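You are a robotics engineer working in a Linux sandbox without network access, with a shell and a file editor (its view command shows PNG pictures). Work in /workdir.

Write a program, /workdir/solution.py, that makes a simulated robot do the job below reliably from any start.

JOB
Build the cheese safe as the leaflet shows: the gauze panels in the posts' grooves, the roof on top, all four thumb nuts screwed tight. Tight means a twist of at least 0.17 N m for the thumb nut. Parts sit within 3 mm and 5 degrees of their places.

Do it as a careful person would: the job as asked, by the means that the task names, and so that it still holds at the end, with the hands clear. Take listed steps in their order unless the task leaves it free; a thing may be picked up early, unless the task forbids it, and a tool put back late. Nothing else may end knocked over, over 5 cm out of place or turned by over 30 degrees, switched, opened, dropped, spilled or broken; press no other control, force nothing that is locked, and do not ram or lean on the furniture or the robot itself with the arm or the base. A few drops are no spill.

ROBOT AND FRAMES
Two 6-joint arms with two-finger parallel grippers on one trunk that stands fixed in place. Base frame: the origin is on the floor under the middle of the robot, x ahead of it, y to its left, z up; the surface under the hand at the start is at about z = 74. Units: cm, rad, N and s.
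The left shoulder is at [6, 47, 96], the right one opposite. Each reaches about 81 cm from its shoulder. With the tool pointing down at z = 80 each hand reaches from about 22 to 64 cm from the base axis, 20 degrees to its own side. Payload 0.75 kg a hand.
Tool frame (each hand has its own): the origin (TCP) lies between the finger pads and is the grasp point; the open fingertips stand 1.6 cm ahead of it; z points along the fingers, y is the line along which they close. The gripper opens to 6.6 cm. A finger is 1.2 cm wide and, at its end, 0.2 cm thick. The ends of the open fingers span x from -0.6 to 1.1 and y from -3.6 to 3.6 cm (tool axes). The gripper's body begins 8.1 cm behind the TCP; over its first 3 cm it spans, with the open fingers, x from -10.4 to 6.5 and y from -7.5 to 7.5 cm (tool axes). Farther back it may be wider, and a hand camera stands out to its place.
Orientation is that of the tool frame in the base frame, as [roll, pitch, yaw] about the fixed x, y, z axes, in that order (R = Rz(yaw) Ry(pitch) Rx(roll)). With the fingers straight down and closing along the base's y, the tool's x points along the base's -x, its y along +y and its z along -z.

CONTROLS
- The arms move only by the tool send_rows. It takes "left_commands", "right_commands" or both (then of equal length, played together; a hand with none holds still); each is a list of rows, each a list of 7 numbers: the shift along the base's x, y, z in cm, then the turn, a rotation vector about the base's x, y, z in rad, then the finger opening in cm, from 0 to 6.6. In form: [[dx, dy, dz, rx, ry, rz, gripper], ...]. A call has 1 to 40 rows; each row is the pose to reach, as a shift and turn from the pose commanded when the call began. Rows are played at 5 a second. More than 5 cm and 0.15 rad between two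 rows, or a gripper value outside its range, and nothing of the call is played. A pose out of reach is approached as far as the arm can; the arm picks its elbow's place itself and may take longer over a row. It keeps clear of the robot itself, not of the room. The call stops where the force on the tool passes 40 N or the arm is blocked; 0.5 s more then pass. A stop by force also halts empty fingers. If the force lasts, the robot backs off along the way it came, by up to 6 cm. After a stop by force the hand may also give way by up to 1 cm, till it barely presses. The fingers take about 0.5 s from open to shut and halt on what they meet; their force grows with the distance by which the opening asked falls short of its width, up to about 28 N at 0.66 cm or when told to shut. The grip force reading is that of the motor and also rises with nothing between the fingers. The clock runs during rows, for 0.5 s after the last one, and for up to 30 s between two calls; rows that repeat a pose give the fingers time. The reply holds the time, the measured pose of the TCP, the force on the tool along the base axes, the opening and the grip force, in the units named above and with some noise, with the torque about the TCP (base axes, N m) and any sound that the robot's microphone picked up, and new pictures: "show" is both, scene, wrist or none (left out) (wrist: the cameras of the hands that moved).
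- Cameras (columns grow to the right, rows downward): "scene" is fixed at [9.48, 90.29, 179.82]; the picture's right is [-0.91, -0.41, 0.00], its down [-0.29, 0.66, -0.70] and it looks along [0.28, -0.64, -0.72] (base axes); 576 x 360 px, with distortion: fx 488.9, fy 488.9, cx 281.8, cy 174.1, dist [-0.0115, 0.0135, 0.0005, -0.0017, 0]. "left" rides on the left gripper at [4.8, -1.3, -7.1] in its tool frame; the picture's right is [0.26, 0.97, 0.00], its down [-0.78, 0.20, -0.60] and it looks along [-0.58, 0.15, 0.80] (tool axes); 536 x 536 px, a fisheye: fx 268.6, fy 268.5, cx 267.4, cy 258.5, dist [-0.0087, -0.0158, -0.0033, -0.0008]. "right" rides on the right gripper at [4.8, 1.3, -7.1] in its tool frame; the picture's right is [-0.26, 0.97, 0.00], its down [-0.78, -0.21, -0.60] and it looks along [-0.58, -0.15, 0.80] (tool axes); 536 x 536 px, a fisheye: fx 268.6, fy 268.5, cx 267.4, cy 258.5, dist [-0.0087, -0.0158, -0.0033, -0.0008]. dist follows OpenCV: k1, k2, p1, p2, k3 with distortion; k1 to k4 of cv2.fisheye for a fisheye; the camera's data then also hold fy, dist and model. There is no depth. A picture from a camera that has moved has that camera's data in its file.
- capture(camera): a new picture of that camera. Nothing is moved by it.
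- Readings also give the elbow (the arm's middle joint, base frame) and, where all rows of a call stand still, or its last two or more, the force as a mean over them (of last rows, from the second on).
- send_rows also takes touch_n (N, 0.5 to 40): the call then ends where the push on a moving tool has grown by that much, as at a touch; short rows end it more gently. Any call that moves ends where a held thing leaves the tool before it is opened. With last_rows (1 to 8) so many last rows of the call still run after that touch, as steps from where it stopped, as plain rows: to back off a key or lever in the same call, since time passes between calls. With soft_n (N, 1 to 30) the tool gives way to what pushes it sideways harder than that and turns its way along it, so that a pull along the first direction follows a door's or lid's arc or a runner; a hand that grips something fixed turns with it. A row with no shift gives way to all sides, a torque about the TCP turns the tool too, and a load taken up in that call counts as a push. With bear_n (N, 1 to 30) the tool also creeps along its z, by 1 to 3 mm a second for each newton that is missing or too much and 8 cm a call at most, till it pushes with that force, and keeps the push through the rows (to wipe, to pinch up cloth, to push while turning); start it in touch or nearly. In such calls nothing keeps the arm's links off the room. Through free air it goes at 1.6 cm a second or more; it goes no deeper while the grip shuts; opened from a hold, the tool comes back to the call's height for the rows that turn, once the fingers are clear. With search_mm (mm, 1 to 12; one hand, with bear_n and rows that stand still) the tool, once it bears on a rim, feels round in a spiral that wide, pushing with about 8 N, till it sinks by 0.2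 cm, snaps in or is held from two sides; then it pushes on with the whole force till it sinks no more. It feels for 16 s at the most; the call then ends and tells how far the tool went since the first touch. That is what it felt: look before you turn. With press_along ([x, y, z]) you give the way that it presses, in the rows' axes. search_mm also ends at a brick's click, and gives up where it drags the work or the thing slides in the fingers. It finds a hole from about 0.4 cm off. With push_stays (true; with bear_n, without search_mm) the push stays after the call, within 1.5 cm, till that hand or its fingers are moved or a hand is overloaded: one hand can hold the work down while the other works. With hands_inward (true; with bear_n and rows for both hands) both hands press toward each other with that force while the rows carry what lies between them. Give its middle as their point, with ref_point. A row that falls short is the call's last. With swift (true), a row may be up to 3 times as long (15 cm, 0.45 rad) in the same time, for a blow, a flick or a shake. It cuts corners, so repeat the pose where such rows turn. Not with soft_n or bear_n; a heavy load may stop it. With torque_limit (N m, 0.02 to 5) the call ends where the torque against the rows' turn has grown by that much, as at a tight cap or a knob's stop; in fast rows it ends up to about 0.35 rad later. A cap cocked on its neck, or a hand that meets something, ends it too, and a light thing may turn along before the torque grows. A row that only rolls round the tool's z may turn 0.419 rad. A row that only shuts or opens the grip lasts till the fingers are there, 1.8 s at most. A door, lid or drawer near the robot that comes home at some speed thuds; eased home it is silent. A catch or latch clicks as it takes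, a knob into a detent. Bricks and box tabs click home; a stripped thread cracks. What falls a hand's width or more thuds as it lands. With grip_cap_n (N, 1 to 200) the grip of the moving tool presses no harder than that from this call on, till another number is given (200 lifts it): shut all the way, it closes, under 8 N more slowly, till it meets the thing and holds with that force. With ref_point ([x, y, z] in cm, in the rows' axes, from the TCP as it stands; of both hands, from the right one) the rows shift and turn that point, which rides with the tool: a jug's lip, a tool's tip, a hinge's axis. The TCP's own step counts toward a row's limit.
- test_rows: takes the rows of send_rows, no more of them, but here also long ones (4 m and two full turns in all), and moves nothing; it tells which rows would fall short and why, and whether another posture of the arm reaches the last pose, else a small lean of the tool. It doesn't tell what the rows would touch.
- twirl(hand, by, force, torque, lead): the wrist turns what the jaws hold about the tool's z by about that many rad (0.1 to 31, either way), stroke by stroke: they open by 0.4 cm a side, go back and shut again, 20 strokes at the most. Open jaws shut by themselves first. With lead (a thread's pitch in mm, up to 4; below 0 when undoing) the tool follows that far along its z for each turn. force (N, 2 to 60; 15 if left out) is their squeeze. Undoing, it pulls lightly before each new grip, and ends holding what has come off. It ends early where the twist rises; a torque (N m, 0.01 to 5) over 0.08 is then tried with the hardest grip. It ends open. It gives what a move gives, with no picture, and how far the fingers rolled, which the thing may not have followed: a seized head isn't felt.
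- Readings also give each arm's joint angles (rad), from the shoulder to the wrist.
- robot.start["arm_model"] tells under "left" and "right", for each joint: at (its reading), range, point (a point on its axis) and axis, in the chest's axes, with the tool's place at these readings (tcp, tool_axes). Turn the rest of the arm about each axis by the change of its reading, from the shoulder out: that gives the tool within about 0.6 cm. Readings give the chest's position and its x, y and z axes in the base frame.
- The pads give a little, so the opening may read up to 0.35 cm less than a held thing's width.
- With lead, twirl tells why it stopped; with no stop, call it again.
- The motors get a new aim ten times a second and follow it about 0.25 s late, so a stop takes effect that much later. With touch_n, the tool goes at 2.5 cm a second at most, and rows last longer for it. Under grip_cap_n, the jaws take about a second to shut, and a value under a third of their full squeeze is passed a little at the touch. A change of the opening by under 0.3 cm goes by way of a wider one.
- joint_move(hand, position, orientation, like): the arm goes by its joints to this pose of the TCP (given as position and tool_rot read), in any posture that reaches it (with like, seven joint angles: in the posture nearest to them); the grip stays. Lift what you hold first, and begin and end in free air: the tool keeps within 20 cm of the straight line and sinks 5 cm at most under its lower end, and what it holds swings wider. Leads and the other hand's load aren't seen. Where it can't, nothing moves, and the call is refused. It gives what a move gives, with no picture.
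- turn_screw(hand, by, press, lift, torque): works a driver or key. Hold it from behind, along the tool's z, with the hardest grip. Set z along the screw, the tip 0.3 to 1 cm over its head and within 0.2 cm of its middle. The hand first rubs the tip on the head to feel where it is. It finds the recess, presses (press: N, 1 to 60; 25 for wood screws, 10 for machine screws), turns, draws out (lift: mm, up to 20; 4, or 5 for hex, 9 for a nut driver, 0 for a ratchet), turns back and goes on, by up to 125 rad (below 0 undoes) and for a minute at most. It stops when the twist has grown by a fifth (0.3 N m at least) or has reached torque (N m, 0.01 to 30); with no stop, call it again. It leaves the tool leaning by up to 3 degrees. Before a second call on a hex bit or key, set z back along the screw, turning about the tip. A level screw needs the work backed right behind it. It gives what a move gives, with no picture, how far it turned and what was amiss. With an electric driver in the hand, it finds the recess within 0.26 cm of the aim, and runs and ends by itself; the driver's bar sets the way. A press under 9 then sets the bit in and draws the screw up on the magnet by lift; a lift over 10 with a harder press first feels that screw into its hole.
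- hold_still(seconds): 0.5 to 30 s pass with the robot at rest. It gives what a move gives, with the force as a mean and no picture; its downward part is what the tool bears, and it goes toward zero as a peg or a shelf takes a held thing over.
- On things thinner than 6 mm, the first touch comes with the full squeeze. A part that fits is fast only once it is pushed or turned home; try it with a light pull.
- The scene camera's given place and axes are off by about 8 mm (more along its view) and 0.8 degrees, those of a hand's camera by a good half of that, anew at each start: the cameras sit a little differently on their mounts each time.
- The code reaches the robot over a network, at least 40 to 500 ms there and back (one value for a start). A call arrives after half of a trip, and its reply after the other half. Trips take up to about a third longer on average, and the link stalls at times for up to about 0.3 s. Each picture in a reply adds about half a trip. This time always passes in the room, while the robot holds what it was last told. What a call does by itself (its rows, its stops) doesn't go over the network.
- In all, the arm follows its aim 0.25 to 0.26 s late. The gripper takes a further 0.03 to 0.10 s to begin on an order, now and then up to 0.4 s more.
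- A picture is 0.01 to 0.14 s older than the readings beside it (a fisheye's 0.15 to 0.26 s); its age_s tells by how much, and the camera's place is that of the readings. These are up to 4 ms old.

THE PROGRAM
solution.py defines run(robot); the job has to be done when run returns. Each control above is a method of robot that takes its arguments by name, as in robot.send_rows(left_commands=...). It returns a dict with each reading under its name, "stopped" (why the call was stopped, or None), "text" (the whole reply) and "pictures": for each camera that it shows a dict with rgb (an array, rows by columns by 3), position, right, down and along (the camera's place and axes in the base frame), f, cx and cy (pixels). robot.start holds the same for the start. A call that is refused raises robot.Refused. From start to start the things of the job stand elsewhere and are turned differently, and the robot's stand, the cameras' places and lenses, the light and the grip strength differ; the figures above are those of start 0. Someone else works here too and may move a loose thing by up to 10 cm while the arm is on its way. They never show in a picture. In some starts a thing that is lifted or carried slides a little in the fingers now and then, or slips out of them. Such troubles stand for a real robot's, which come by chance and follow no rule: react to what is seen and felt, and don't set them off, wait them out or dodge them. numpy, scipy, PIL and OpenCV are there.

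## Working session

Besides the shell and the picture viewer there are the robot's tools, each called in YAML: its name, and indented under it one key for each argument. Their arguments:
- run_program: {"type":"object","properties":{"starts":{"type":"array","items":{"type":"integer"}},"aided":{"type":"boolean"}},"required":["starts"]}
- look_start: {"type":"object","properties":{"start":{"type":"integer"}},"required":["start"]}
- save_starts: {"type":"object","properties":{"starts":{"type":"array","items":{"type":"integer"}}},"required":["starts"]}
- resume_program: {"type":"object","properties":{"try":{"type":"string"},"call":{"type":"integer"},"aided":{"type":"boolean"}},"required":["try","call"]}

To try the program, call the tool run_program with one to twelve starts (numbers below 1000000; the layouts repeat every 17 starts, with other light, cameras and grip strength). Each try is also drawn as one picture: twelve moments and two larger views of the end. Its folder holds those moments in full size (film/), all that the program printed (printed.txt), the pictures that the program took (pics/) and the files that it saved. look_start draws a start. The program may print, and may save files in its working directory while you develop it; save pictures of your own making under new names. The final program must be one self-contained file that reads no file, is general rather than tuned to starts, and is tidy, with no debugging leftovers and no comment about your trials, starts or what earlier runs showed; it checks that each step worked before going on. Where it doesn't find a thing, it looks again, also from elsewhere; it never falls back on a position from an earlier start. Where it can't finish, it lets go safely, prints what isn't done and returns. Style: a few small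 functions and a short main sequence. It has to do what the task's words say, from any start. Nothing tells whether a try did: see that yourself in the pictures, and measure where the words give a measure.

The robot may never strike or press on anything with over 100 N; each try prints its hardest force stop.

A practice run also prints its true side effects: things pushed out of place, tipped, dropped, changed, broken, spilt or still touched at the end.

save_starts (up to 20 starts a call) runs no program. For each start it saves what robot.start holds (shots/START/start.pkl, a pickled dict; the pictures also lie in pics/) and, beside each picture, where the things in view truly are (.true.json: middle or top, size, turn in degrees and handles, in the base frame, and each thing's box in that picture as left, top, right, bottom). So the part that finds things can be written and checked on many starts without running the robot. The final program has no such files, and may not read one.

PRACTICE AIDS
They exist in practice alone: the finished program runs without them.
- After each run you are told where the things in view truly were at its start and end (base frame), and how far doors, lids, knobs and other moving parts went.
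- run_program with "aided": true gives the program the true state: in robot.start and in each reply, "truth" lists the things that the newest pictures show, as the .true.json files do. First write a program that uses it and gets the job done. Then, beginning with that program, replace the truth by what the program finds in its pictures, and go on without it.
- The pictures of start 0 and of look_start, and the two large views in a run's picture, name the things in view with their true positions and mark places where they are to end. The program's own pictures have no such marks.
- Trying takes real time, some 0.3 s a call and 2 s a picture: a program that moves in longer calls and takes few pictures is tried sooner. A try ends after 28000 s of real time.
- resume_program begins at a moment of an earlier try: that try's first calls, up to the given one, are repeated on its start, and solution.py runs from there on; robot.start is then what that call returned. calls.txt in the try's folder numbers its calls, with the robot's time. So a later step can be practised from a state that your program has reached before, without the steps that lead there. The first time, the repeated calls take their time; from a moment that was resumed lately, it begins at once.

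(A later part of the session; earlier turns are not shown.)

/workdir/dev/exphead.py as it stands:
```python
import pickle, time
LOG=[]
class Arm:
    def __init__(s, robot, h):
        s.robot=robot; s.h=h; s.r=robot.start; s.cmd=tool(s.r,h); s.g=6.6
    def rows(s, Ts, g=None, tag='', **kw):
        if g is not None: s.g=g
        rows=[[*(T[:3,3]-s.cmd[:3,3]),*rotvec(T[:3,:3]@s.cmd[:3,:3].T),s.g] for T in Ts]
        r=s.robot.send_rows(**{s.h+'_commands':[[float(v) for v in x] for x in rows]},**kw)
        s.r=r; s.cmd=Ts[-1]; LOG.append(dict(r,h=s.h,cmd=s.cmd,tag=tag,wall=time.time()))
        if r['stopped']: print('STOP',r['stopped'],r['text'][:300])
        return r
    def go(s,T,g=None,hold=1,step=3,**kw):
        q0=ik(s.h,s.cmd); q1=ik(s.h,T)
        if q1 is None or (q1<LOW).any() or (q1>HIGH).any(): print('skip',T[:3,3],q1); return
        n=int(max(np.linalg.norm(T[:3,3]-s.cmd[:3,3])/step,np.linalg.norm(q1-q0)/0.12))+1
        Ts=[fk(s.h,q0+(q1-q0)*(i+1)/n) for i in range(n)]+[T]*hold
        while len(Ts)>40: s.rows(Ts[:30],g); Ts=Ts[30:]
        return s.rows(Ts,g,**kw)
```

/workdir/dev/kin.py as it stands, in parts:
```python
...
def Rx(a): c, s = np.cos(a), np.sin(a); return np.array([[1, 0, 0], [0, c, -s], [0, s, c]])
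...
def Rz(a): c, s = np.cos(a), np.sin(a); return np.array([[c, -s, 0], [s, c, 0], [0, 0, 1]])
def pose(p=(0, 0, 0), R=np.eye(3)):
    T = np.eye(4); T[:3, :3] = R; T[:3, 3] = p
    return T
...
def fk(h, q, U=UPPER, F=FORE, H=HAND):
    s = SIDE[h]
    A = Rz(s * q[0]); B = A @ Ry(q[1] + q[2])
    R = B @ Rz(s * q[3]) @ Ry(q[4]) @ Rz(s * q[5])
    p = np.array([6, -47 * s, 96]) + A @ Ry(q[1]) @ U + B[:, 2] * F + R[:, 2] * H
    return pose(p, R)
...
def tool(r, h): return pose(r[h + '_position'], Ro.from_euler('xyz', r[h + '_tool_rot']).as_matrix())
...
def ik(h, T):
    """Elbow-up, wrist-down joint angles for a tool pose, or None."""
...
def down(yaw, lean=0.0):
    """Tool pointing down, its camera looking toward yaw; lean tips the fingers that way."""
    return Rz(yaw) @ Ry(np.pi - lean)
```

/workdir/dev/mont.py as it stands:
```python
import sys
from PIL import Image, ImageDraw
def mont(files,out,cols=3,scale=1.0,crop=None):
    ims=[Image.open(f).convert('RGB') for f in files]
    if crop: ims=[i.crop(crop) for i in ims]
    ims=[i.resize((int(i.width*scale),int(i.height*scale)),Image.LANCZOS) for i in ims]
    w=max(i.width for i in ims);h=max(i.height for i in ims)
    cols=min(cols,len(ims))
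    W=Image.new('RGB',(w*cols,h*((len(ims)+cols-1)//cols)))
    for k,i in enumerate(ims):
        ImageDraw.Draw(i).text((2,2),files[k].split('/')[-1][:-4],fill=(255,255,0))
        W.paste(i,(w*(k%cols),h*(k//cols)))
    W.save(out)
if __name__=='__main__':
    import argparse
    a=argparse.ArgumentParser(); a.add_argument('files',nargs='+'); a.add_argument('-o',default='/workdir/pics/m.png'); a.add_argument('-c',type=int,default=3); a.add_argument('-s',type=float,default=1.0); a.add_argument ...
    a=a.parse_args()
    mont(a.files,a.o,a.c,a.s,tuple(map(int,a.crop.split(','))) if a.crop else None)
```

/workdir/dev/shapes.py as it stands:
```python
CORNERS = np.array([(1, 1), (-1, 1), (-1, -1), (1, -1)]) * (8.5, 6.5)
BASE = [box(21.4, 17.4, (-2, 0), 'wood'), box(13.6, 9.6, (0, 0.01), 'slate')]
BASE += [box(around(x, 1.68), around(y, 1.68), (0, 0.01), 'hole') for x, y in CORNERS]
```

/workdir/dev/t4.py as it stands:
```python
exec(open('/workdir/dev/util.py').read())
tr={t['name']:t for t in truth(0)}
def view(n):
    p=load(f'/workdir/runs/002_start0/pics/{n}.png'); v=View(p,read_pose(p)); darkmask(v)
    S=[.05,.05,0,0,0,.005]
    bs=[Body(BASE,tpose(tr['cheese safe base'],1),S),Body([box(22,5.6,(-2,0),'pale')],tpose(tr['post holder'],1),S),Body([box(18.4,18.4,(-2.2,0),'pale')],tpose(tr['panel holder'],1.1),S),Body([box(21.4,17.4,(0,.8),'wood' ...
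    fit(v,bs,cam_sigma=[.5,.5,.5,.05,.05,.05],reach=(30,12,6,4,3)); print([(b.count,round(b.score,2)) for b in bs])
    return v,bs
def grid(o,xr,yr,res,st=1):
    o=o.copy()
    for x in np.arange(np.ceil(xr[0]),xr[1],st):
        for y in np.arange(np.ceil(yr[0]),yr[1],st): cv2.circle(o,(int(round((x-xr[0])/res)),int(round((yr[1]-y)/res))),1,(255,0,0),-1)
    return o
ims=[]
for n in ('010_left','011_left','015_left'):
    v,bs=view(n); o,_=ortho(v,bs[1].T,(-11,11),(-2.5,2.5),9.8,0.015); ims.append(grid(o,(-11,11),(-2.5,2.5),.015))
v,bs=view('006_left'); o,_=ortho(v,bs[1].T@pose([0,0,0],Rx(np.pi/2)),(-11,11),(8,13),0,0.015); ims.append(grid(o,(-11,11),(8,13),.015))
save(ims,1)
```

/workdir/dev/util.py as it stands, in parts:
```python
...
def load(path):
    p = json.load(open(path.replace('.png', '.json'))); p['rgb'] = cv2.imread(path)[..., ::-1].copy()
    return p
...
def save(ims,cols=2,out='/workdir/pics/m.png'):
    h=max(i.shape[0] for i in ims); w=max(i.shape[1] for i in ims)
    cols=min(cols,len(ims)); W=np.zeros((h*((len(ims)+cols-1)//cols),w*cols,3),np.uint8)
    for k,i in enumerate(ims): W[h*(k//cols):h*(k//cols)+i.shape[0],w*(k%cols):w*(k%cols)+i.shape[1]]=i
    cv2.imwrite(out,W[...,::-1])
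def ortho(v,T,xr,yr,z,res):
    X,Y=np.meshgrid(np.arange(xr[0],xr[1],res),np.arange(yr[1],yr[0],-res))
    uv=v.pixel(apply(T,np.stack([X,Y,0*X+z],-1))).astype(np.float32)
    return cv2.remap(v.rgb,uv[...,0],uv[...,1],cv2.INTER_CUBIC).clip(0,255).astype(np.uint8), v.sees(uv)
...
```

View /workdir/pics/m.png

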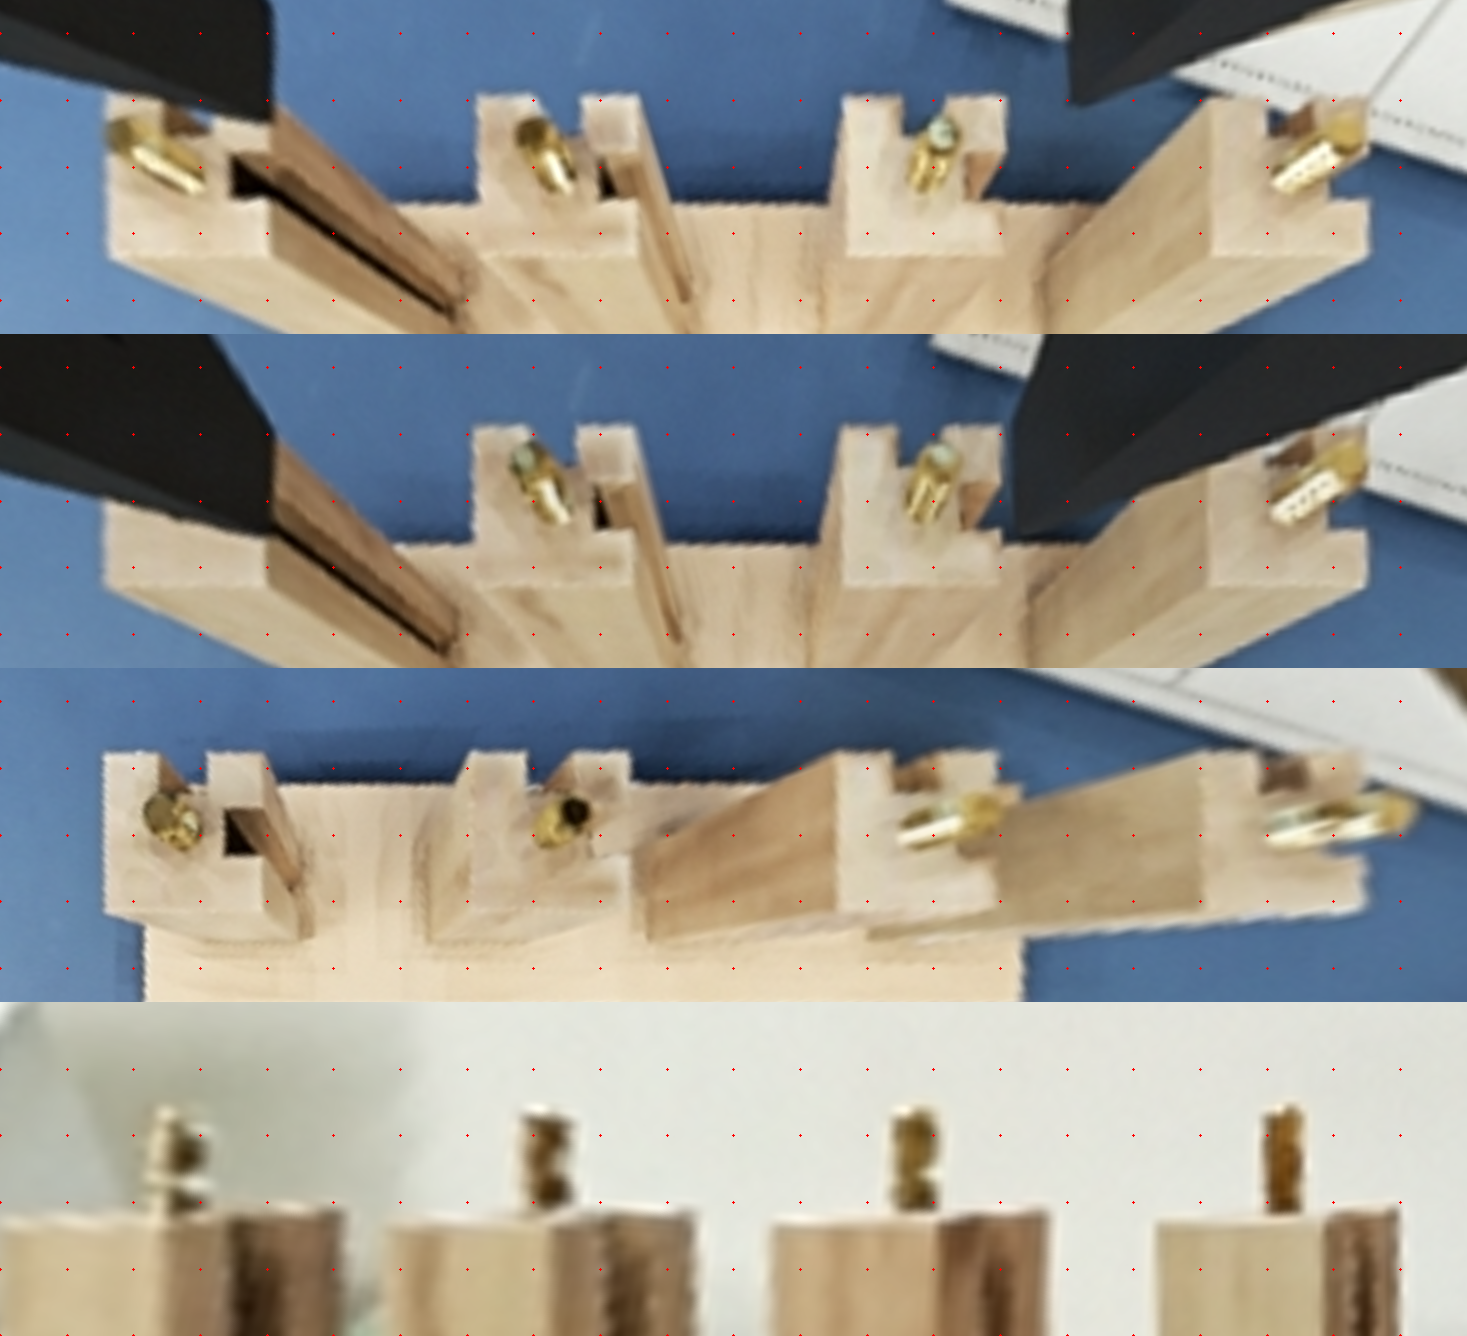

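```bash
cd /workdir && python3 - <<'EOF'
s=open('dev/t4.py').read(); exec(s[:s.index('ims=[]')])
ims=[]
v,bs=view('018_left')
o,_=ortho(v,bs[2].T@pose([0,7.2-.3,0],Rx(np.pi/2)),(-9,9),(-1,9),0,0.025); ims.append(grid(o,(-9,9),(-1,9),.025))
o,_=ortho(v,bs[2].T,(-9,9),(-3.5,8.5),8.0,0.025); ims.append(grid(o,(-9,9),(-3.5,8.5),.025))
v,bs=view('019_right')
o,_=ortho(v,bs[3].T,(-11.5,6),(-2.5,9.5),.8,0.025); ims.append(grid(o,(-11.5,6),(-2.5,9.5),.025))
ims.append(cv2.resize(v.rgb.astype(np.uint8)[30:330,50:500],None,fx=1.6,fy=1.6,interpolation=cv2.INTER_CUBIC))
p=load('runs/002_start0/pics/022_right.png'); ims.append(cv2.resize(p['rgb'][150:245,190:330],None,fx=5,fy=5,interpolation=cv2.INTER_CUBIC))
p=load('runs/002_start0/pics/021_right.png'); ims.append(cv2.resize(p['rgb'][0:300,0:450],None,fx=1.6,fy=1.6,interpolation=cv2.INTER_CUBIC))
save(ims,2)
EOF
```

```text
[(216, np.float64(0.87)), (89, np.float64(0.72)), (95, np.float64(0.49)), (89, np.float64(0.99))]
[(14, np.float64(0.54)), (0, np.float64(0.0)), (0, np.float64(0.0)), (180, np.float64(1.0))]
```

View /workdir/pics/m.png

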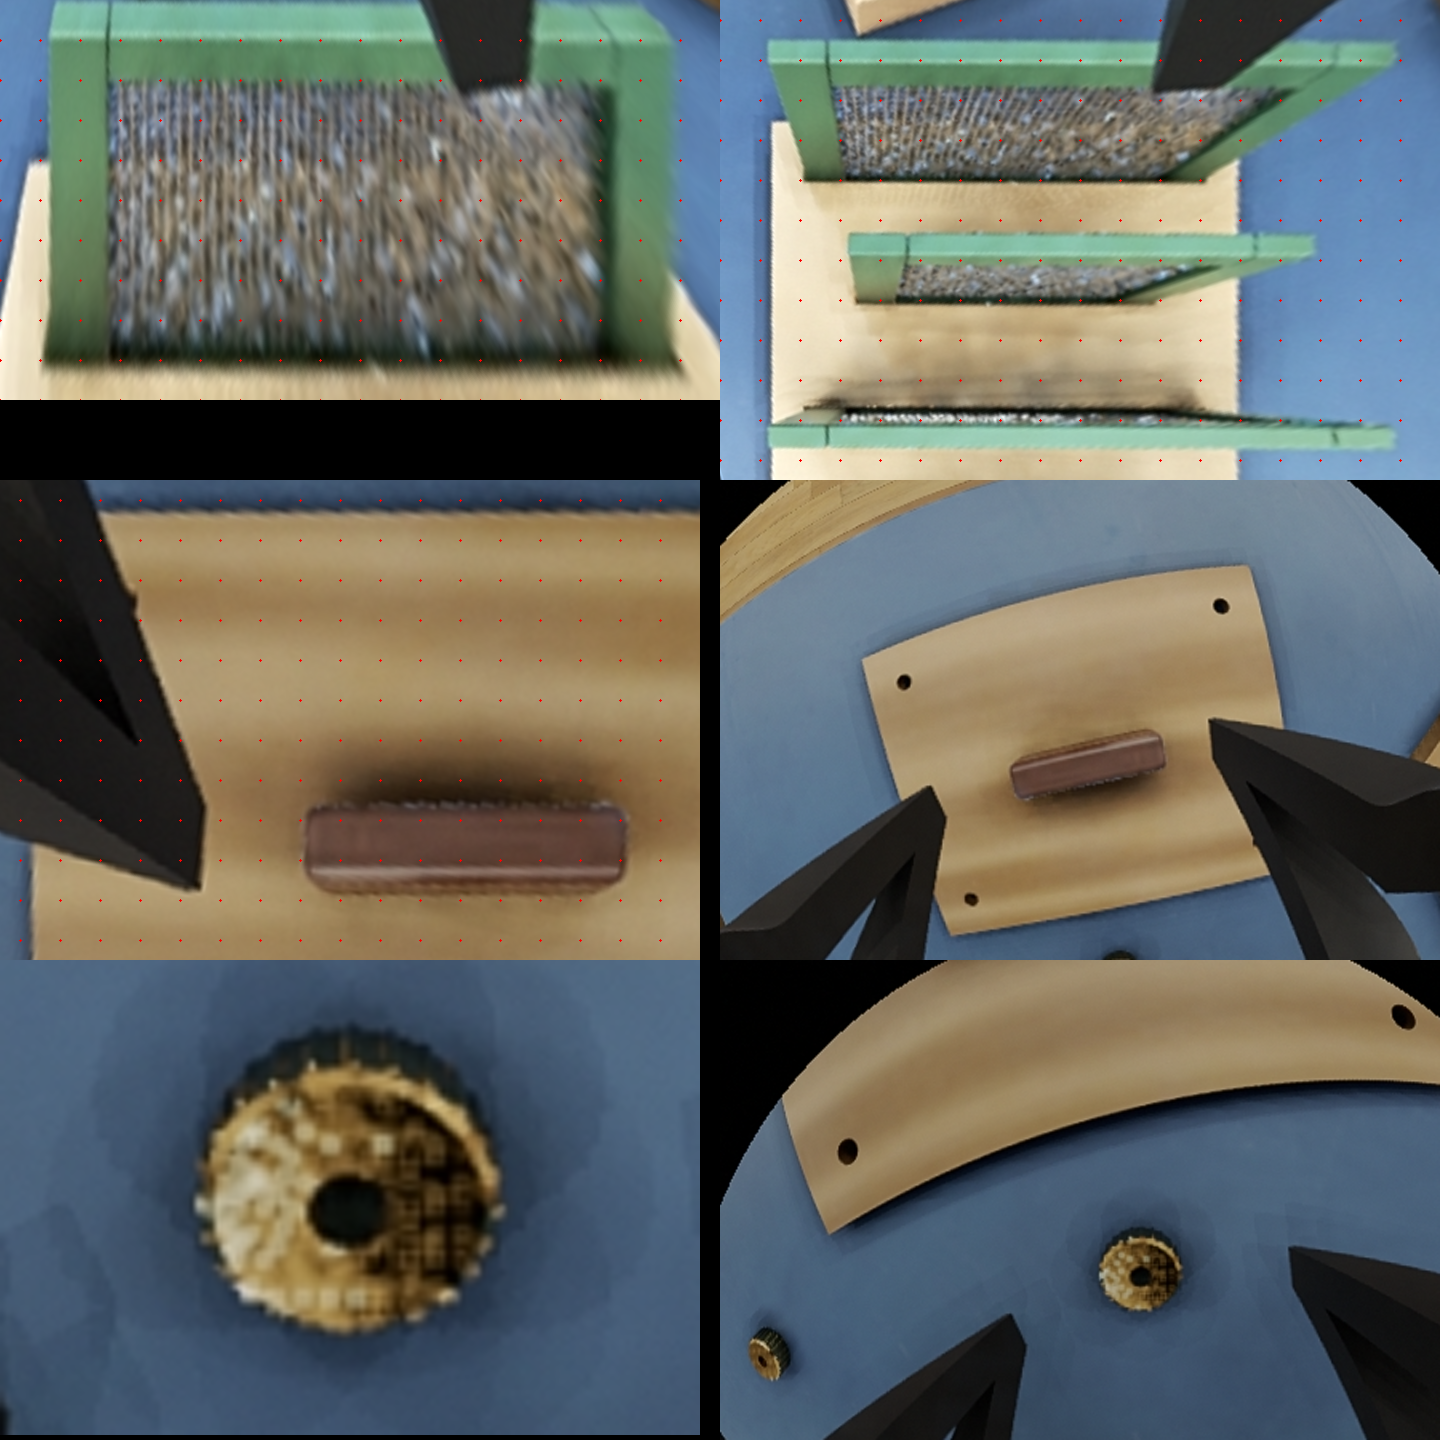

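```bash
cd /workdir
cat > dev/exp3.py <<'EOF'
def run(robot):
    try: main(robot)
    finally: pickle.dump(LOG,open('log.pkl','wb'))
def main(robot):
    D=np.radians
    np.set_printoptions(precision=3,suppress=True,linewidth=200)
    L=Arm(robot,'left'); R=Arm(robot,'right')
    tr={t['name']:t for t in robot.start['truth']}
    b=np.array(tr['cheese safe base']['centre']); rf=np.array(tr['cheese safe roof']['centre'])
    def jm(A,T):
        t=time.time(); c=A.r['clock']
        r=robot.joint_move(hand=A.h,position=[float(v) for v in T[:3,3]],orientation=[float(v) for v in Ro.from_matrix(T[:3,:3]).as_euler('xyz')])
        A.r=r; A.cmd=T; LOG.append(dict(r,h=A.h,cmd=T,tag='jm',wall=time.time())); print('jm',r['clock']-c,time.time()-t,(ik(A.h,T)-ik(A.h,tool(r,A.h)))*1000,r['stopped'])
    jm(R,pose([30,-40,98],down(0)))
    rng=np.random.default_rng(0)
    for p in ([38,6,90],[32,15,96],[42,3,88]):
        T0=pose(p,down(D(-30))); jm(L,T0); q0=ik('left',T0); cur=0; lag={1:[],-1:[]}
        for sg,n in ((1,4),(-1,4),(1,8),(-1,8),(1,2),(-1,2)):
            dirs=np.array([1,1,-1,1,1,1])
            r=L.rows([fk('left',q0+dirs*(cur+(sg*.025-cur)*(i+1)/n)) for i in range(n)],tag='ramp'); cur=sg*.025
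            e=ik('left',L.cmd)-ik('left',tool(r,'left')); lag[sg].append(e); print(p,sg,n,(e*1000).round(1),r['left_contact_force'])
        a,c=np.mean(lag[1],0),np.mean(lag[-1],0); bias=(a+c)/2; dl=np.abs(a-c)/2; print('bias',bias*1000,'delta',dl*1000)
        for k in range(14):
            q=ik('left',tool(L.r,'left')); T=pose(T0[:3,3]+rng.uniform(-1,1,3)*(1.5 if k%2==0 else 0),T0[:3,:3]) if k%2==0 else T
            qd=ik('left',T); d=np.sign(qd-q)*(np.abs(qd-q)>0.0005); n=4
            r=L.rows([fk('left',q+(qd-q)*min(1,i/(n-1))+bias+dl*d) for i in range(n)],tag='comp')
            print('   ',k,'dq',((qd-q)*1000).round(0),'err',((ik('left',tool(r,'left'))-qd)*1000).round(1),'xyz',tool(r,'left')[:3,3]-T[:3,3])
    for A,c,sg in ((L,b,1),(R,rf,-1)):
        az=np.arctan2(c[1]-47*sg,c[0]-6)
        for d,yaw,lean in (((0,0,16),-120,0),((0,0,16),120,0),((0,0,12),60,20),((0,0,12),-60,20),((2,0,12),0,30),((-4,0,20),0,-10),((-2,0,8),0,0)):
            A.go(pose(c+Rz(az)@d,down(az+D(yaw),D(lean))),hold=2,show='wrist',tag='view')
        for g in (4.5,2.4,0.6,0):
            A.rows([A.cmd]*5,g=g,show='wrist',tag='finger')
        A.go(pose([30,35*sg,98],down(0)),g=6.6)
EOF
cat dev/kin.py dev/exphead.py dev/exp3.py > solution.py
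```

```text
(no output)
```

run_program:
  starts: [19]
  aided: true

```text
start 19: the program ran to its end; ended at 188 s after 88 calls; force stops 0; side effects: none; picture: runs/005_start19/film.png
truly, at the start (base frame, cm): cheese safe base middle [38.1, 10.2, 75.0], turned -16.0 degrees; corner post middle [51.6, 45.5, 81.0], turned -92.0 degrees; corner post middle [51.3, 40.0, 81.0], turned -92.0 degrees; corner post middle [51.1, 34.5, 81.0], turned -92.0 degrees; corner post middle [50.8, 29.0, 81.0], turned -92.0 degrees; short gauze panel middle [24.9, 40.2, 79.3], turned -90.0 degrees; long gauze panel middle [29.7, 40.2, 79.3], turned -90.0 degrees; short gauze panel middle [34.5, 40.2, 79.3], turned -90.0 degrees; long gauze panel middle [39.3, 40.2, 79.3], turned -90.0 degrees; cheese safe roof middle [36.5, -17.6, 75.9], turned -89.0 degrees; thumb nut middle [52.7, -17.5, 74.6], turned 102.0 degrees; thumb nut middle [36.2, -32.3, 74.6], turned 156.0 degrees; thumb nut middle [38.6, -38.8, 74.6], turned 55.0 degrees; thumb nut middle [47.3, -39.4, 74.6], turned 52.0 degrees; panel holder middle [32.1, 40.2, 75.1], turned -90.0 degrees; post holder middle [51.2, 37.3, 75.0], turned -92.0 degrees
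truly, at the end (base frame, cm): cheese safe base middle [38.1, 10.2, 75.0], turned -16.0 degrees; corner post middle [51.6, 45.5, 81.0], turned -92.0 degrees; corner post middle [51.3, 40.0, 81.0], turned -92.0 degrees; corner post middle [51.1, 34.5, 81.0], turned -92.0 degrees; corner post middle [50.8, 29.0, 81.0], turned -92.0 degrees; short gauze panel middle [24.9, 40.2, 79.3], turned -90.0 degrees; long gauze panel middle [29.7, 40.2, 79.3], turned -90.0 degrees; short gauze panel middle [34.5, 40.2, 79.3], turned -90.0 degrees; long gauze panel middle [39.3, 40.2, 79.3], turned -90.0 degrees; cheese safe roof middle [36.5, -17.6, 75.9], turned -89.0 degrees; thumb nut middle [36.2, -32.3, 74.6], turned 156.0 degrees; thumb nut middle [38.6, -38.8, 74.6], turned 55.0 degrees; thumb nut middle [47.3, -39.4, 74.6], turned 52.0 degrees; panel holder middle [32.1, 40.2, 75.1], turned -90.0 degrees; post holder middle [51.2, 37.3, 75.0], turned -92.0 degrees
 dq [ -6. -60.  23.   0.  33.  -4.] err [-0.  -1.1  2.3 -0.1 -3.3 -4. ] xyz [ 0.002  0.002 -0.022]
    11 dq [ 0.  1. -2.  0.  3.  4.] err [-0.6 -2.  -3.6  0.5  2.3 -4.7] xyz [ 0.042 -0.028  0.188]
    12 dq [ 23.  34.  23.  -1. -53.  27.] err [ -3.8 -10.6   8.   -1.8  -6.3  -5.3] xyz [0.087 0.195 0.204]
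    13 dq [ 4. 11. -8.  2.  6.  5.] err [-0.5 -7.8  2.5  1.6 -0.7 -2.9] xyz [-0.043  0.035  0.244]
jm 1.9000000000000057 1.4805784225463867 [ -2.426  -0.973 -24.338  -1.633  10.949  -2.243] None
[42, 3, 88] 1 4 [  4.2   4.2 -33.3   3.8  19.6   4.1] [-12.3, 16.6, 0.1]
[42, 3, 88] -1 4 [ -2.7 -47.5  -4.6  -0.2  -3.9  -5.3] [15.0, -18.2, -1.0]
[42, 3, 88] 1 8 [ 2.1 -9.1 -9.7  5.1  4.3  3.7] [-15.5, 20.2, -1.7]
[42, 3, 88] -1 8 [ -1.5 -54.8   4.7  -3.6  -9.8  -1.5] [18.3, -22.7, -2.0]
[42, 3, 88] 1 2 [  4.1 -24.5  19.2   6.5 -14.    5.3] [-15.1, 21.2, -1.8]
[42, 3, 88] -1 2 [ -2.7 -58.9  12.9  -2.   -9.3  -3. ] [18.5, -22.7, -0.9]
bias [  0.595 -31.8    -1.809   1.611  -2.176   0.537] delta [ 2.896 21.961  6.133  3.556  5.484  3.824]
    0 dq [ 24.   2. -71.  23.  38.  24.] err [ 2.8 -4.4  7.9 -0.4 -0.1  0.9] xyz [-0.203  0.006  0.015]
    1 dq [-3.  4. -8.  0.  0. -1.] err [ 1.6  4.  -5.8 -0.8  4.3  1.6] xyz [-0.053 -0.054 -0.055]
    2 dq [ -10.   57. -135.    1.   76.  -10.] err [ 3.1 -2.9  7.6  1.3 -3.   1.1] xyz [-0.201 -0.081 -0.06 ]
    3 dq [-3.  3. -8. -1.  3. -1.] err [ 1.2 -1.1 12.1  0.2 -5.8 -0.8] xyz [-0.131  0.039 -0.3  ]
    4 dq [  11. -186.  327.   -0. -146.   13.] err [  0.6   7.9 -16.7  -0.3   6.8  -1.3] xyz [ 0.108 -0.178  0.059]
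    5 dq [-1. -8. 17.  0. -7.  1.] err [ 0.8 -6.8  6.6  0.4 -3.2  3.8] xyz [-0.072  0.002  0.179]
    6 dq [ -9.  33.  18.  -0. -48. -12.] err [  0.7   4.7 -13.    2.3   4.2   3.3] xyz [ 0.062 -0.209  0.124]
    7 dq [-1. -5. 13. -2. -4. -3.] err [ 1.1 -1.1 -0.1 -3.1 -5.2  5.7] xyz [ 0.072 -0.089  0.064]
    8 dq [  19.   97. -221.    3.  131.   15.] err [ 1.3  3.1 -4.2  0.6  0.9  5.3] xyz [-0.038 -0.091 -0.051]
    9 dq [-1. -3.  4. -1. -1. -5.] err [ -1.2   9.7 -17.9   1.3   9.8   0.8] xyz [ 0.102 -0.061 -0.021]
    10 dq [-20.  42. -42.  -1.  -2. -22.] err [ 1.1  1.3 -1.6 -0.2 -1.7  3.1] xyz [-0.009 -0.082 -0.026]
    11 dq [-1. -1.  2.  0.  2. -3.] err [ 0.6  1.8 -6.  -0.2 13.8  3.6] xyz [-0.129  0.108  0.074]
    12 dq [ 16. -48.  90.   0. -52.  13.] err [ 2.1  3.7 -2.7 -0.4  2.3  6.2] xyz [-0.104 -0.056 -0.132]
    13 dq [-2. -4.  3.  0. -2. -6.] err [ 0.9 -6.  13.9 -0.8 -8.7  2. ] xyz [-0.084  0.044 -0.072]
```

```bash
cd /workdir; cat runs/005*/printed.txt
```

```text
jm 2.1 1.4900577068328857 [ -3.911 -23.194   1.714  -0.845  -4.362  -5.178] None
jm 3.8 1.5009775161743164 [  3.982  -2.649 -16.992  -0.09   -0.82    0.069] None
[38, 6, 90] 1 4 [  0.7  -1.2 -18.9   5.6   5.3   3.8] [-10.3, 15.1, -2.3]
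[38, 6, 90] -1 4 [ -0.9 -45.2  -5.2  -5.9   1.5   3.4] [13.1, -16.9, -1.4]
[38, 6, 90] 1 8 [  2.9  -2.4 -17.9   6.1   2.   -0.1] [-10.9, 16.0, -1.0]
[38, 6, 90] -1 8 [ -3.  -51.2   1.3  -1.4  -4.   -3.7] [13.2, -17.1, -0.6]
[38, 6, 90] 1 2 [  4.5  -1.3 -22.8   6.5  11.1   4.6] [-11.3, 15.4, -1.5]
[38, 6, 90] -1 2 [ -3.4 -45.4  -3.2  -1.4  -5.3  -4. ] [12.7, -16.5, -0.9]
bias [  0.13  -24.441 -11.108   1.589   1.772   0.698] delta [ 2.562 22.814  8.743  4.483  4.391  2.097]
    0 dq [ 24.  24. -60.  24.   7.  23.] err [ 3.2  1.5 -0.5  3.9  3.9  6.3] xyz [-0.241 -0.089 -0.063]
    1 dq [-3. -1.  0. -4. -4. -6.] err [ 2.5 -1.9 -2.9 -4.2 -1.1  3.5] xyz [ 0.029 -0.119  0.187]
    2 dq [   7. -115.  120.    4.    1.    6.] err [ 2.4 -6.1  5.   1.5  0.5  2.1] xyz [-0.19   0.     0.162]
    3 dq [-2.  6. -5. -2. -1. -2.] err [ 1.3  1.3 -7.7 -0.2 -3.2  1.4] xyz [ 0.11  -0.25   0.162]
    4 dq [-26.  57. -56.   0.   9. -26.] err [-1.6 -0.6  1.1  2.3 -4.6 -2.1] xyz [ 0.07  -0.028 -0.001]
    5 dq [ 2.  1. -1. -2.  5.  2.] err [  0.4   6.7 -12.8  -3.8   6.5   3.2] xyz [ 0.15  -0.098  0.029]
    6 dq [-18.  25.  12.   4. -38. -21.] err [ 3.1  5.7 -8.9  1.2  8.1  2.8] xyz [-0.115 -0.148 -0.038]
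    7 dq [-3. -6.  9. -1. -8. -3.] err [ 1.2  2.9 -5.6 -2.8  5.8  1.9] xyz [ 0.005 -0.018  0.012]
    8 dq [  30.   48. -161.    3.  110.   29.] err [-2.2  6.8 -6.9  0.   4.4 -2.2] xyz [ 0.118  0.039 -0.159]
    9 dq [ 2. -7.  7. -0. -4.  2.] err [-1.5  2.3 -0.9  2.6 -4.6 -1.9] xyz [ 0.088 -0.061 -0.099]
    10 dq [   3. -127.  242.   -3. -111.    4.] err [-2.6 -2.5 -5.5  1.5  7.4 -3. ] xyz [0.093 0.05  0.286]
    11 dq [ 3.  3.  5. -2. -7.  3.] err [ 0.4  1.   4.3  0.4 -0.   0.3] xyz [-0.097  0.08  -0.174]
    12 dq [ 10.  61. -62.  -0.  -5.  10.] err [-1.9  0.9  0.3  2.2 -5.4 -2.5] xyz [ 0.101 -0.038 -0.055]
    13 dq [ 2. -1. -0. -2.  5.  3.] err [-0.5  1.9 -2.2 -0.3  3.7  1.5] xyz [ 0.011  0.042 -0.035]
jm 1.3999999999999986 1.6685118675231934 [ -4.446 -37.459   1.239   0.758   0.539  -5.444] None
[32, 15, 96] 1 4 [  3.1 -11.5 -11.6   7.    2.2  -1.1] [-5.5, 9.1, -3.3]
[32, 15, 96] -1 4 [ -3.  -33.5  -2.   -1.9  -6.8  -2.6] [7.5, -10.2, -0.9]
[32, 15, 96] 1 8 [  0.7  -3.7 -12.8   6.    1.4  -1.3] [-7.9, 10.2, -3.8]
[32, 15, 96] -1 8 [ -3.1 -39.1  -1.3  -2.7  -3.9  -7.6] [8.9, -12.2, 1.0]
[32, 15, 96] 1 2 [  3.9  -1.7 -20.6   4.2   7.9   2.4] [-8.0, 10.5, -2.6]
[32, 15, 96] -1 2 [ -3.8 -36.9   2.8   0.8  -7.   -2.2] [9.8, -12.4, 0.4]
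bias [ -0.369 -21.058  -7.581   2.23   -1.025  -2.074] delta [ 2.919 15.448  7.41   3.497  4.886  2.079]
    0 dq [ 35. -51.  17.  26.  17.  37.] err [  0.4   5.5 -10.4   2.3   6.1  -0.2] xyz [ 0.057 -0.172  0.078]
    1 dq [-0. -6. 10. -2. -6.  0.] err [ 1.4 -0.3 -0.9 -0.4 -4.  -0.5] xyz [ 0.027 -0.112  0.038]
    2 dq [-16.  43. -95.   0.  57. -14.] err [ 0.3  0.4 -5.9  1.5  5.  -2. ] xyz [ 0.004 -0.071  0.158]
    3 dq [-0. -0.  6. -2. -5.  2.] err [ 0.5  0.4  3.6 -0.2 -6.1 -1.5] xyz [ 0.004 -0.031 -0.122]
    4 dq [-35.   8.  20.   0. -26. -33.] err [-2.5 -1.5  0.5  1.9 -4.9 -5. ] xyz [ 0.107 -0.017  0.049]
    5 dq [ 3.  1. -0. -2.  5.  5.] err [-3.2 -1.2  1.5  1.9 -6.1 -5.7] xyz [0.127 0.003 0.009]
    6 dq [ 33.  19.  27.  -2. -40.  35.] err [ 0.2 -4.1 -2.9  1.  -0.8 -2.1] xyz [ 0.045 -0.097  0.255]
    7 dq [-0.  4.  3. -1.  1.  2.] err [ 1.  -1.8  2.2  0.3  1.7 -1.1] xyz [-0.095  0.043  0.015]
    8 dq [ -9. -11.  -2.  -0.  11.  -7.] err [ 3.   4.2 -8.1 -0.1  8.2  1. ] xyz [-0.054 -0.126  0.059]
    9 dq [-3. -4.  8.  0. -8. -1.] err [ 2.6  2.8 -6.8 -0.1  8.3 -0.4] xyz [-0.064 -0.086  0.079]
    10 dq [ -6. -60.  23.   0.  33.  -4.] err [-0.  -1.1  2.3 -0.1 -3.3 -4. ] xyz [ 0.002  0.002 -0.022]
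    11 dq [ 0.  1. -2.  0.  3.  4.] err [-0.6 -2.  -3.6  0.5  2.3 -4.7] xyz [ 0.042 -0.028  0.188]
    12 dq [ 23.  34.  23.  -1. -53.  27.] err [ -3.8 -10.6   8.   -1.8  -6.3  -5.3] xyz [0.087 0.195 0.204]
    13 dq [ 4. 11. -8.  2.  6.  5.] err [-0.5 -7.8  2.5  1.6 -0.7 -2.9] xyz [-0.043  0.035  0.244]
jm 1.9000000000000057 1.4805784225463867 [ -2.426  -0.973 -24.338  -1.633  10.949  -2.243] None
[42, 3, 88] 1 4 [  4.2   4.2 -33.3   3.8  19.6   4.1] [-12.3, 16.6, 0.1]
[42, 3, 88] -1 4 [ -2.7 -47.5  -4.6  -0.2  -3.9  -5.3] [15.0, -18.2, -1.0]
[42, 3, 88] 1 8 [ 2.1 -9.1 -9.7  5.1  4.3  3.7] [-15.5, 20.2, -1.7]
[42, 3, 88] -1 8 [ -1.5 -54.8   4.7  -3.6  -9.8  -1.5] [18.3, -22.7, -2.0]
[42, 3, 88] 1 2 [  4.1 -24.5  19.2   6.5 -14.    5.3] [-15.1, 21.2, -1.8]
[42, 3, 88] -1 2 [ -2.7 -58.9  12.9  -2.   -9.3  -3. ] [18.5, -22.7, -0.9]
bias [  0.595 -31.8    -1.809   1.611  -2.176   0.537] delta [ 2.896 21.961  6.133  3.556  5.484  3.824]
    0 dq [ 24.   2. -71.  23.  38.  24.] err [ 2.8 -4.4  7.9 -0.4 -0.1  0.9] xyz [-0.203  0.006  0.015]
    1 dq [-3.  4. -8.  0.  0. -1.] err [ 1.6  4.  -5.8 -0.8  4.3  1.6] xyz [-0.053 -0.054 -0.055]
    2 dq [ -10.   57. -135.    1.   76.  -10.] err [ 3.1 -2.9  7.6  1.3 -3.   1.1] xyz [-0.201 -0.081 -0.06 ]
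    3 dq [-3.  3. -8. -1.  3. -1.] err [ 1.2 -1.1 12.1  0.2 -5.8 -0.8] xyz [-0.131  0.039 -0.3  ]
    4 dq [  11. -186.  327.   -0. -146.   13.] err [  0.6   7.9 -16.7  -0.3   6.8  -1.3] xyz [ 0.108 -0.178  0.059]
    5 dq [-1. -8. 17.  0. -7.  1.] err [ 0.8 -6.8  6.6  0.4 -3.2  3.8] xyz [-0.072  0.002  0.179]
    6 dq [ -9.  33.  18.  -0. -48. -12.] err [  0.7   4.7 -13.    2.3   4.2   3.3] xyz [ 0.062 -0.209  0.124]
    7 dq [-1. -5. 13. -2. -4. -3.] err [ 1.1 -1.1 -0.1 -3.1 -5.2  5.7] xyz [ 0.072 -0.089  0.064]
    8 dq [  19.   97. -221.    3.  131.   15.] err [ 1.3  3.1 -4.2  0.6  0.9  5.3] xyz [-0.038 -0.091 -0.051]
    9 dq [-1. -3.  4. -1. -1. -5.] err [ -1.2   9.7 -17.9   1.3   9.8   0.8] xyz [ 0.102 -0.061 -0.021]
    10 dq [-20.  42. -42.  -1.  -2. -22.] err [ 1.1  1.3 -1.6 -0.2 -1.7  3.1] xyz [-0.009 -0.082 -0.026]
    11 dq [-1. -1.  2.  0.  2. -3.] err [ 0.6  1.8 -6.  -0.2 13.8  3.6] xyz [-0.129  0.108  0.074]
    12 dq [ 16. -48.  90.   0. -52.  13.] err [ 2.1  3.7 -2.7 -0.4  2.3  6.2] xyz [-0.104 -0.056 -0.132]
    13 dq [-2. -4.  3.  0. -2. -6.] err [ 0.9 -6.  13.9 -0.8 -8.7  2. ] xyz [-0.084  0.044 -0.072]
```

```bash
cd /workdir && cat > dev/exp4.py <<'EOF'
def run(robot):
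    try: main(robot)
    finally: pickle.dump(LOG,open('log.pkl','wb'))
def main(robot):
    D=np.radians
    np.set_printoptions(precision=2,suppress=True,linewidth=200)
    L=Arm(robot,'left'); R=Arm(robot,'right')
    def jm(A,T):
        r=robot.joint_move(hand=A.h,position=[float(v) for v in T[:3,3]],orientation=[float(v) for v in Ro.from_matrix(T[:3,:3]).as_euler('xyz')])
        A.r=r; A.cmd=T; LOG.append(dict(r,h=A.h,cmd=T,tag='jm',wall=time.time()))
    jm(R,pose([30,-40,98],down(0)))
    az=D(-52); A=Rz(az); T0=pose([38,6,90],down(az)); jm(L,T0)
    def step(d,n=1,tag='st'):
        r=L.rows([pose(T0[:3,3]+A@d,T0[:3,:3])]*n,tag=tag)
        q=ik('left',tool(r,'left'))-ik('left',T0)
        print(np.array(d)*10,(tool(r,'left')[:3,3]-T0[:3,3])@A*10,(q*1000).round(0),np.array(r['left_contact_force'])@A)
    for k in range(1,17): step([0,k*.03,0])
    for k in range(15,5,-1): step([0,k*.03,0])
    for k in range(1,22): step([k*.05,.18,0])
    for k in range(20,-8,-2): step([k*.05,.18,0],3)
EOF
cat dev/kin.py dev/exphead.py dev/exp4.py > solution.py
```

```text
(no output)
```

run_program:
  starts: [19]

```text
start 19: the program ran to its end; ended at 66 s after 63 calls; force stops 0; side effects: none; picture: runs/006_start19/film.png
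truly, at the start (base frame, cm): cheese safe base middle [38.1, 10.2, 75.0], turned -16.0 degrees; corner post middle [51.6, 45.5, 81.0], turned -92.0 degrees; corner post middle [51.3, 40.0, 81.0], turned -92.0 degrees; corner post middle [51.1, 34.5, 81.0], turned -92.0 degrees; corner post middle [50.8, 29.0, 81.0], turned -92.0 degrees; short gauze panel middle [24.9, 40.2, 79.3], turned -90.0 degrees; long gauze panel middle [29.7, 40.2, 79.3], turned -90.0 degrees; short gauze panel middle [34.5, 40.2, 79.3], turned -90.0 degrees; long gauze panel middle [39.3, 40.2, 79.3], turned -90.0 degrees; cheese safe roof middle [36.5, -17.6, 75.9], turned -89.0 degrees; thumb nut middle [52.7, -17.5, 74.6], turned 102.0 degrees; thumb nut middle [36.2, -32.3, 74.6], turned 156.0 degrees; thumb nut middle [38.6, -38.8, 74.6], turned 55.0 degrees; thumb nut middle [47.3, -39.4, 74.6], turned 52.0 degrees; panel holder middle [32.1, 40.2, 75.1], turned -90.0 degrees; post holder middle [51.2, 37.3, 75.0], turned -92.0 degrees
truly, at the end (base frame, cm): cheese safe base middle [38.1, 10.2, 75.0], turned -16.0 degrees; corner post middle [51.6, 45.5, 81.0], turned -92.0 degrees; corner post middle [51.3, 40.0, 81.0], turned -92.0 degrees; corner post middle [51.1, 34.5, 81.0], turned -92.0 degrees; corner post middle [50.8, 29.0, 81.0], turned -92.0 degrees; short gauze panel middle [24.9, 40.2, 79.3], turned -90.0 degrees; long gauze panel middle [29.7, 40.2, 79.3], turned -90.0 degrees; short gauze panel middle [34.5, 40.2, 79.3], turned -90.0 degrees; long gauze panel middle [39.3, 40.2, 79.3], turned -90.0 degrees; cheese safe roof middle [36.5, -17.6, 75.9], turned -89.0 degrees; thumb nut middle [52.7, -17.5, 74.6], turned 102.0 degrees; thumb nut middle [36.2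, -32.3, 74.6], turned 156.0 degrees; thumb nut middle [38.6, -38.8, 74.6], turned 55.0 degrees; thumb nut middle [47.3, -39.4, 74.6], turned 52.0 degrees; leaflet middle [68.5, -3.3, 87.3], turned -95.0 degrees; post holder middle [51.2, 37.3, 75.0], turned -92.0 degrees
 3. -4.] [-18.16   1.12  -0.5 ]
[4.  1.8 0. ] [ 1.41  2.45 -6.3 ] [ -5.  19. -12.   2.   3.  -4.] [-18.13  -0.3   -1.4 ]
[4.5 1.8 0. ] [ 1.94  2.16 -6.7 ] [ -5.  22. -17.   2.   6.  -5.] [-19.58  -0.69  -0.9 ]
[5.  1.8 0. ] [ 2.02  2.1  -6.7 ] [ -5.  23. -17.   2.   6.  -5.] [-12.32  -0.66  -1.2 ]
[5.5 1.8 0. ] [ 2.46  2.01 -6.5 ] [ -4.  24. -21.   2.   8.  -5.] [-19.69   0.79  -1.7 ]
[6.  1.8 0. ] [ 2.93  2.28 -6.5 ] [ -5.  26. -24.   2.   9.  -5.] [-19.76   0.21  -1.5 ]
[6.5 1.8 0. ] [ 3.07  2.3  -6.4 ] [ -5.  26. -25.   2.  10.  -5.] [-18.14  -0.8   -1.8 ]
[7.  1.8 0. ] [ 3.29  2.26 -7.  ] [ -5.  29. -29.   2.  12.  -5.] [-18.74   0.05  -2.  ]
[7.5 1.8 0. ] [ 4.08  2.14 -7.3 ] [ -5.  33. -34.   2.  14.  -5.] [-19.04   0.16  -1.9 ]
[8.  1.8 0. ] [ 4.22  2.16 -7.3 ] [ -5.  34. -35.   2.  14.  -5.] [-18.4    0.16  -0.5 ]
[8.5 1.8 0. ] [ 4.38  2.03 -7.2 ] [ -4.  34. -36.   2.  15.  -5.] [-16.08   1.02  -0.7 ]
[9.  1.8 0. ] [ 4.82  1.95 -7.5 ] [ -4.  36. -39.   2.  16.  -5.] [-19.61   0.73  -0.9 ]
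[9.5 1.8 0. ] [ 6.3   2.06 -6.8 ] [ -4.  41. -51.   2.  23.  -5.] [-19.22  -0.72  -2.5 ]
[10.   1.8  0. ] [ 6.44  2.07 -6.7 ] [ -5.  42. -52.   2.  23.  -5.] [-18.82   0.11  -1.8 ]
[10.5  1.8  0. ] [ 6.74  1.97 -6.8 ] [ -4.  43. -54.   2.  24.  -5.] [-19.93  -0.17  -2.1 ]
[10.   1.8  0. ] [ 7.12  1.8  -6.8 ] [ -4.  45. -57.   2.  25.  -4.] [-17.76   0.17  -1.3 ]
[9.  1.8 0. ] [ 6.84  1.77 -7.2 ] [ -4.  45. -56.   2.  25.  -4.] [6.15 0.4  3.  ]
[8.  1.8 0. ] [ 6.46  1.93 -7.6 ] [ -4.  44. -52.   2.  23.  -5.] [ 3.95 -0.3   3.2 ]
[7.  1.8 0. ] [ 5.35  1.65 -9.7 ] [ -4.  45. -47.   2.  21.  -4.] [8.88 0.16 3.6 ]
[6.  1.8 0. ] [  4.17   1.44 -11.4 ] [ -3.  45. -42.   2.  20.  -4.] [7.31 0.26 0.6 ]
[5.  1.8 0. ] [  3.35   1.69 -12.1 ] [ -4.  44. -37.   2.  18.  -4.] [10.4  -0.01  1.3 ]
[4.  1.8 0. ] [  1.51   1.61 -14.8 ] [ -4.  44. -28.   2.  15.  -4.] [13.18 -0.02  1.2 ]
[3.  1.8 0. ] [  0.31   1.53 -16.8 ] [ -4.  44. -22.   2.  12.  -4.] [14.47  0.49  0.1 ]
[2.  1.8 0. ] [ -1.05   1.58 -18.6 ] [ -4.  43. -13.   2.   8.  -4.] [17.39  1.14  0.1 ]
[1.  1.8 0. ] [ -1.41   1.61 -20.  ] [ -4.  45. -11.   1.   6.  -4.] [17.37 -0.5   0.2 ]
[0.  1.8 0. ] [ -3.67   1.47 -22.7 ] [-3. 43.  2.  1.  0. -4.] [20.19  0.34  0.3 ]
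[-1.   1.8  0. ] [ -4.87   1.4  -23.5 ] [-3. 42.  6.  1.  1. -4.] [20.97  1.51 -0.6 ]
[-2.   1.8  0. ] [ -6.39   1.57 -25.  ] [-4. 38. 18.  1. -6. -4.] [22.18 -0.2  -1.2 ]
[-3.   1.8  0. ] [ -7.51   1.43 -24.7 ] [-3. 34. 25.  1. -9. -4.] [21.87 -0.59 -2.8 ]
```

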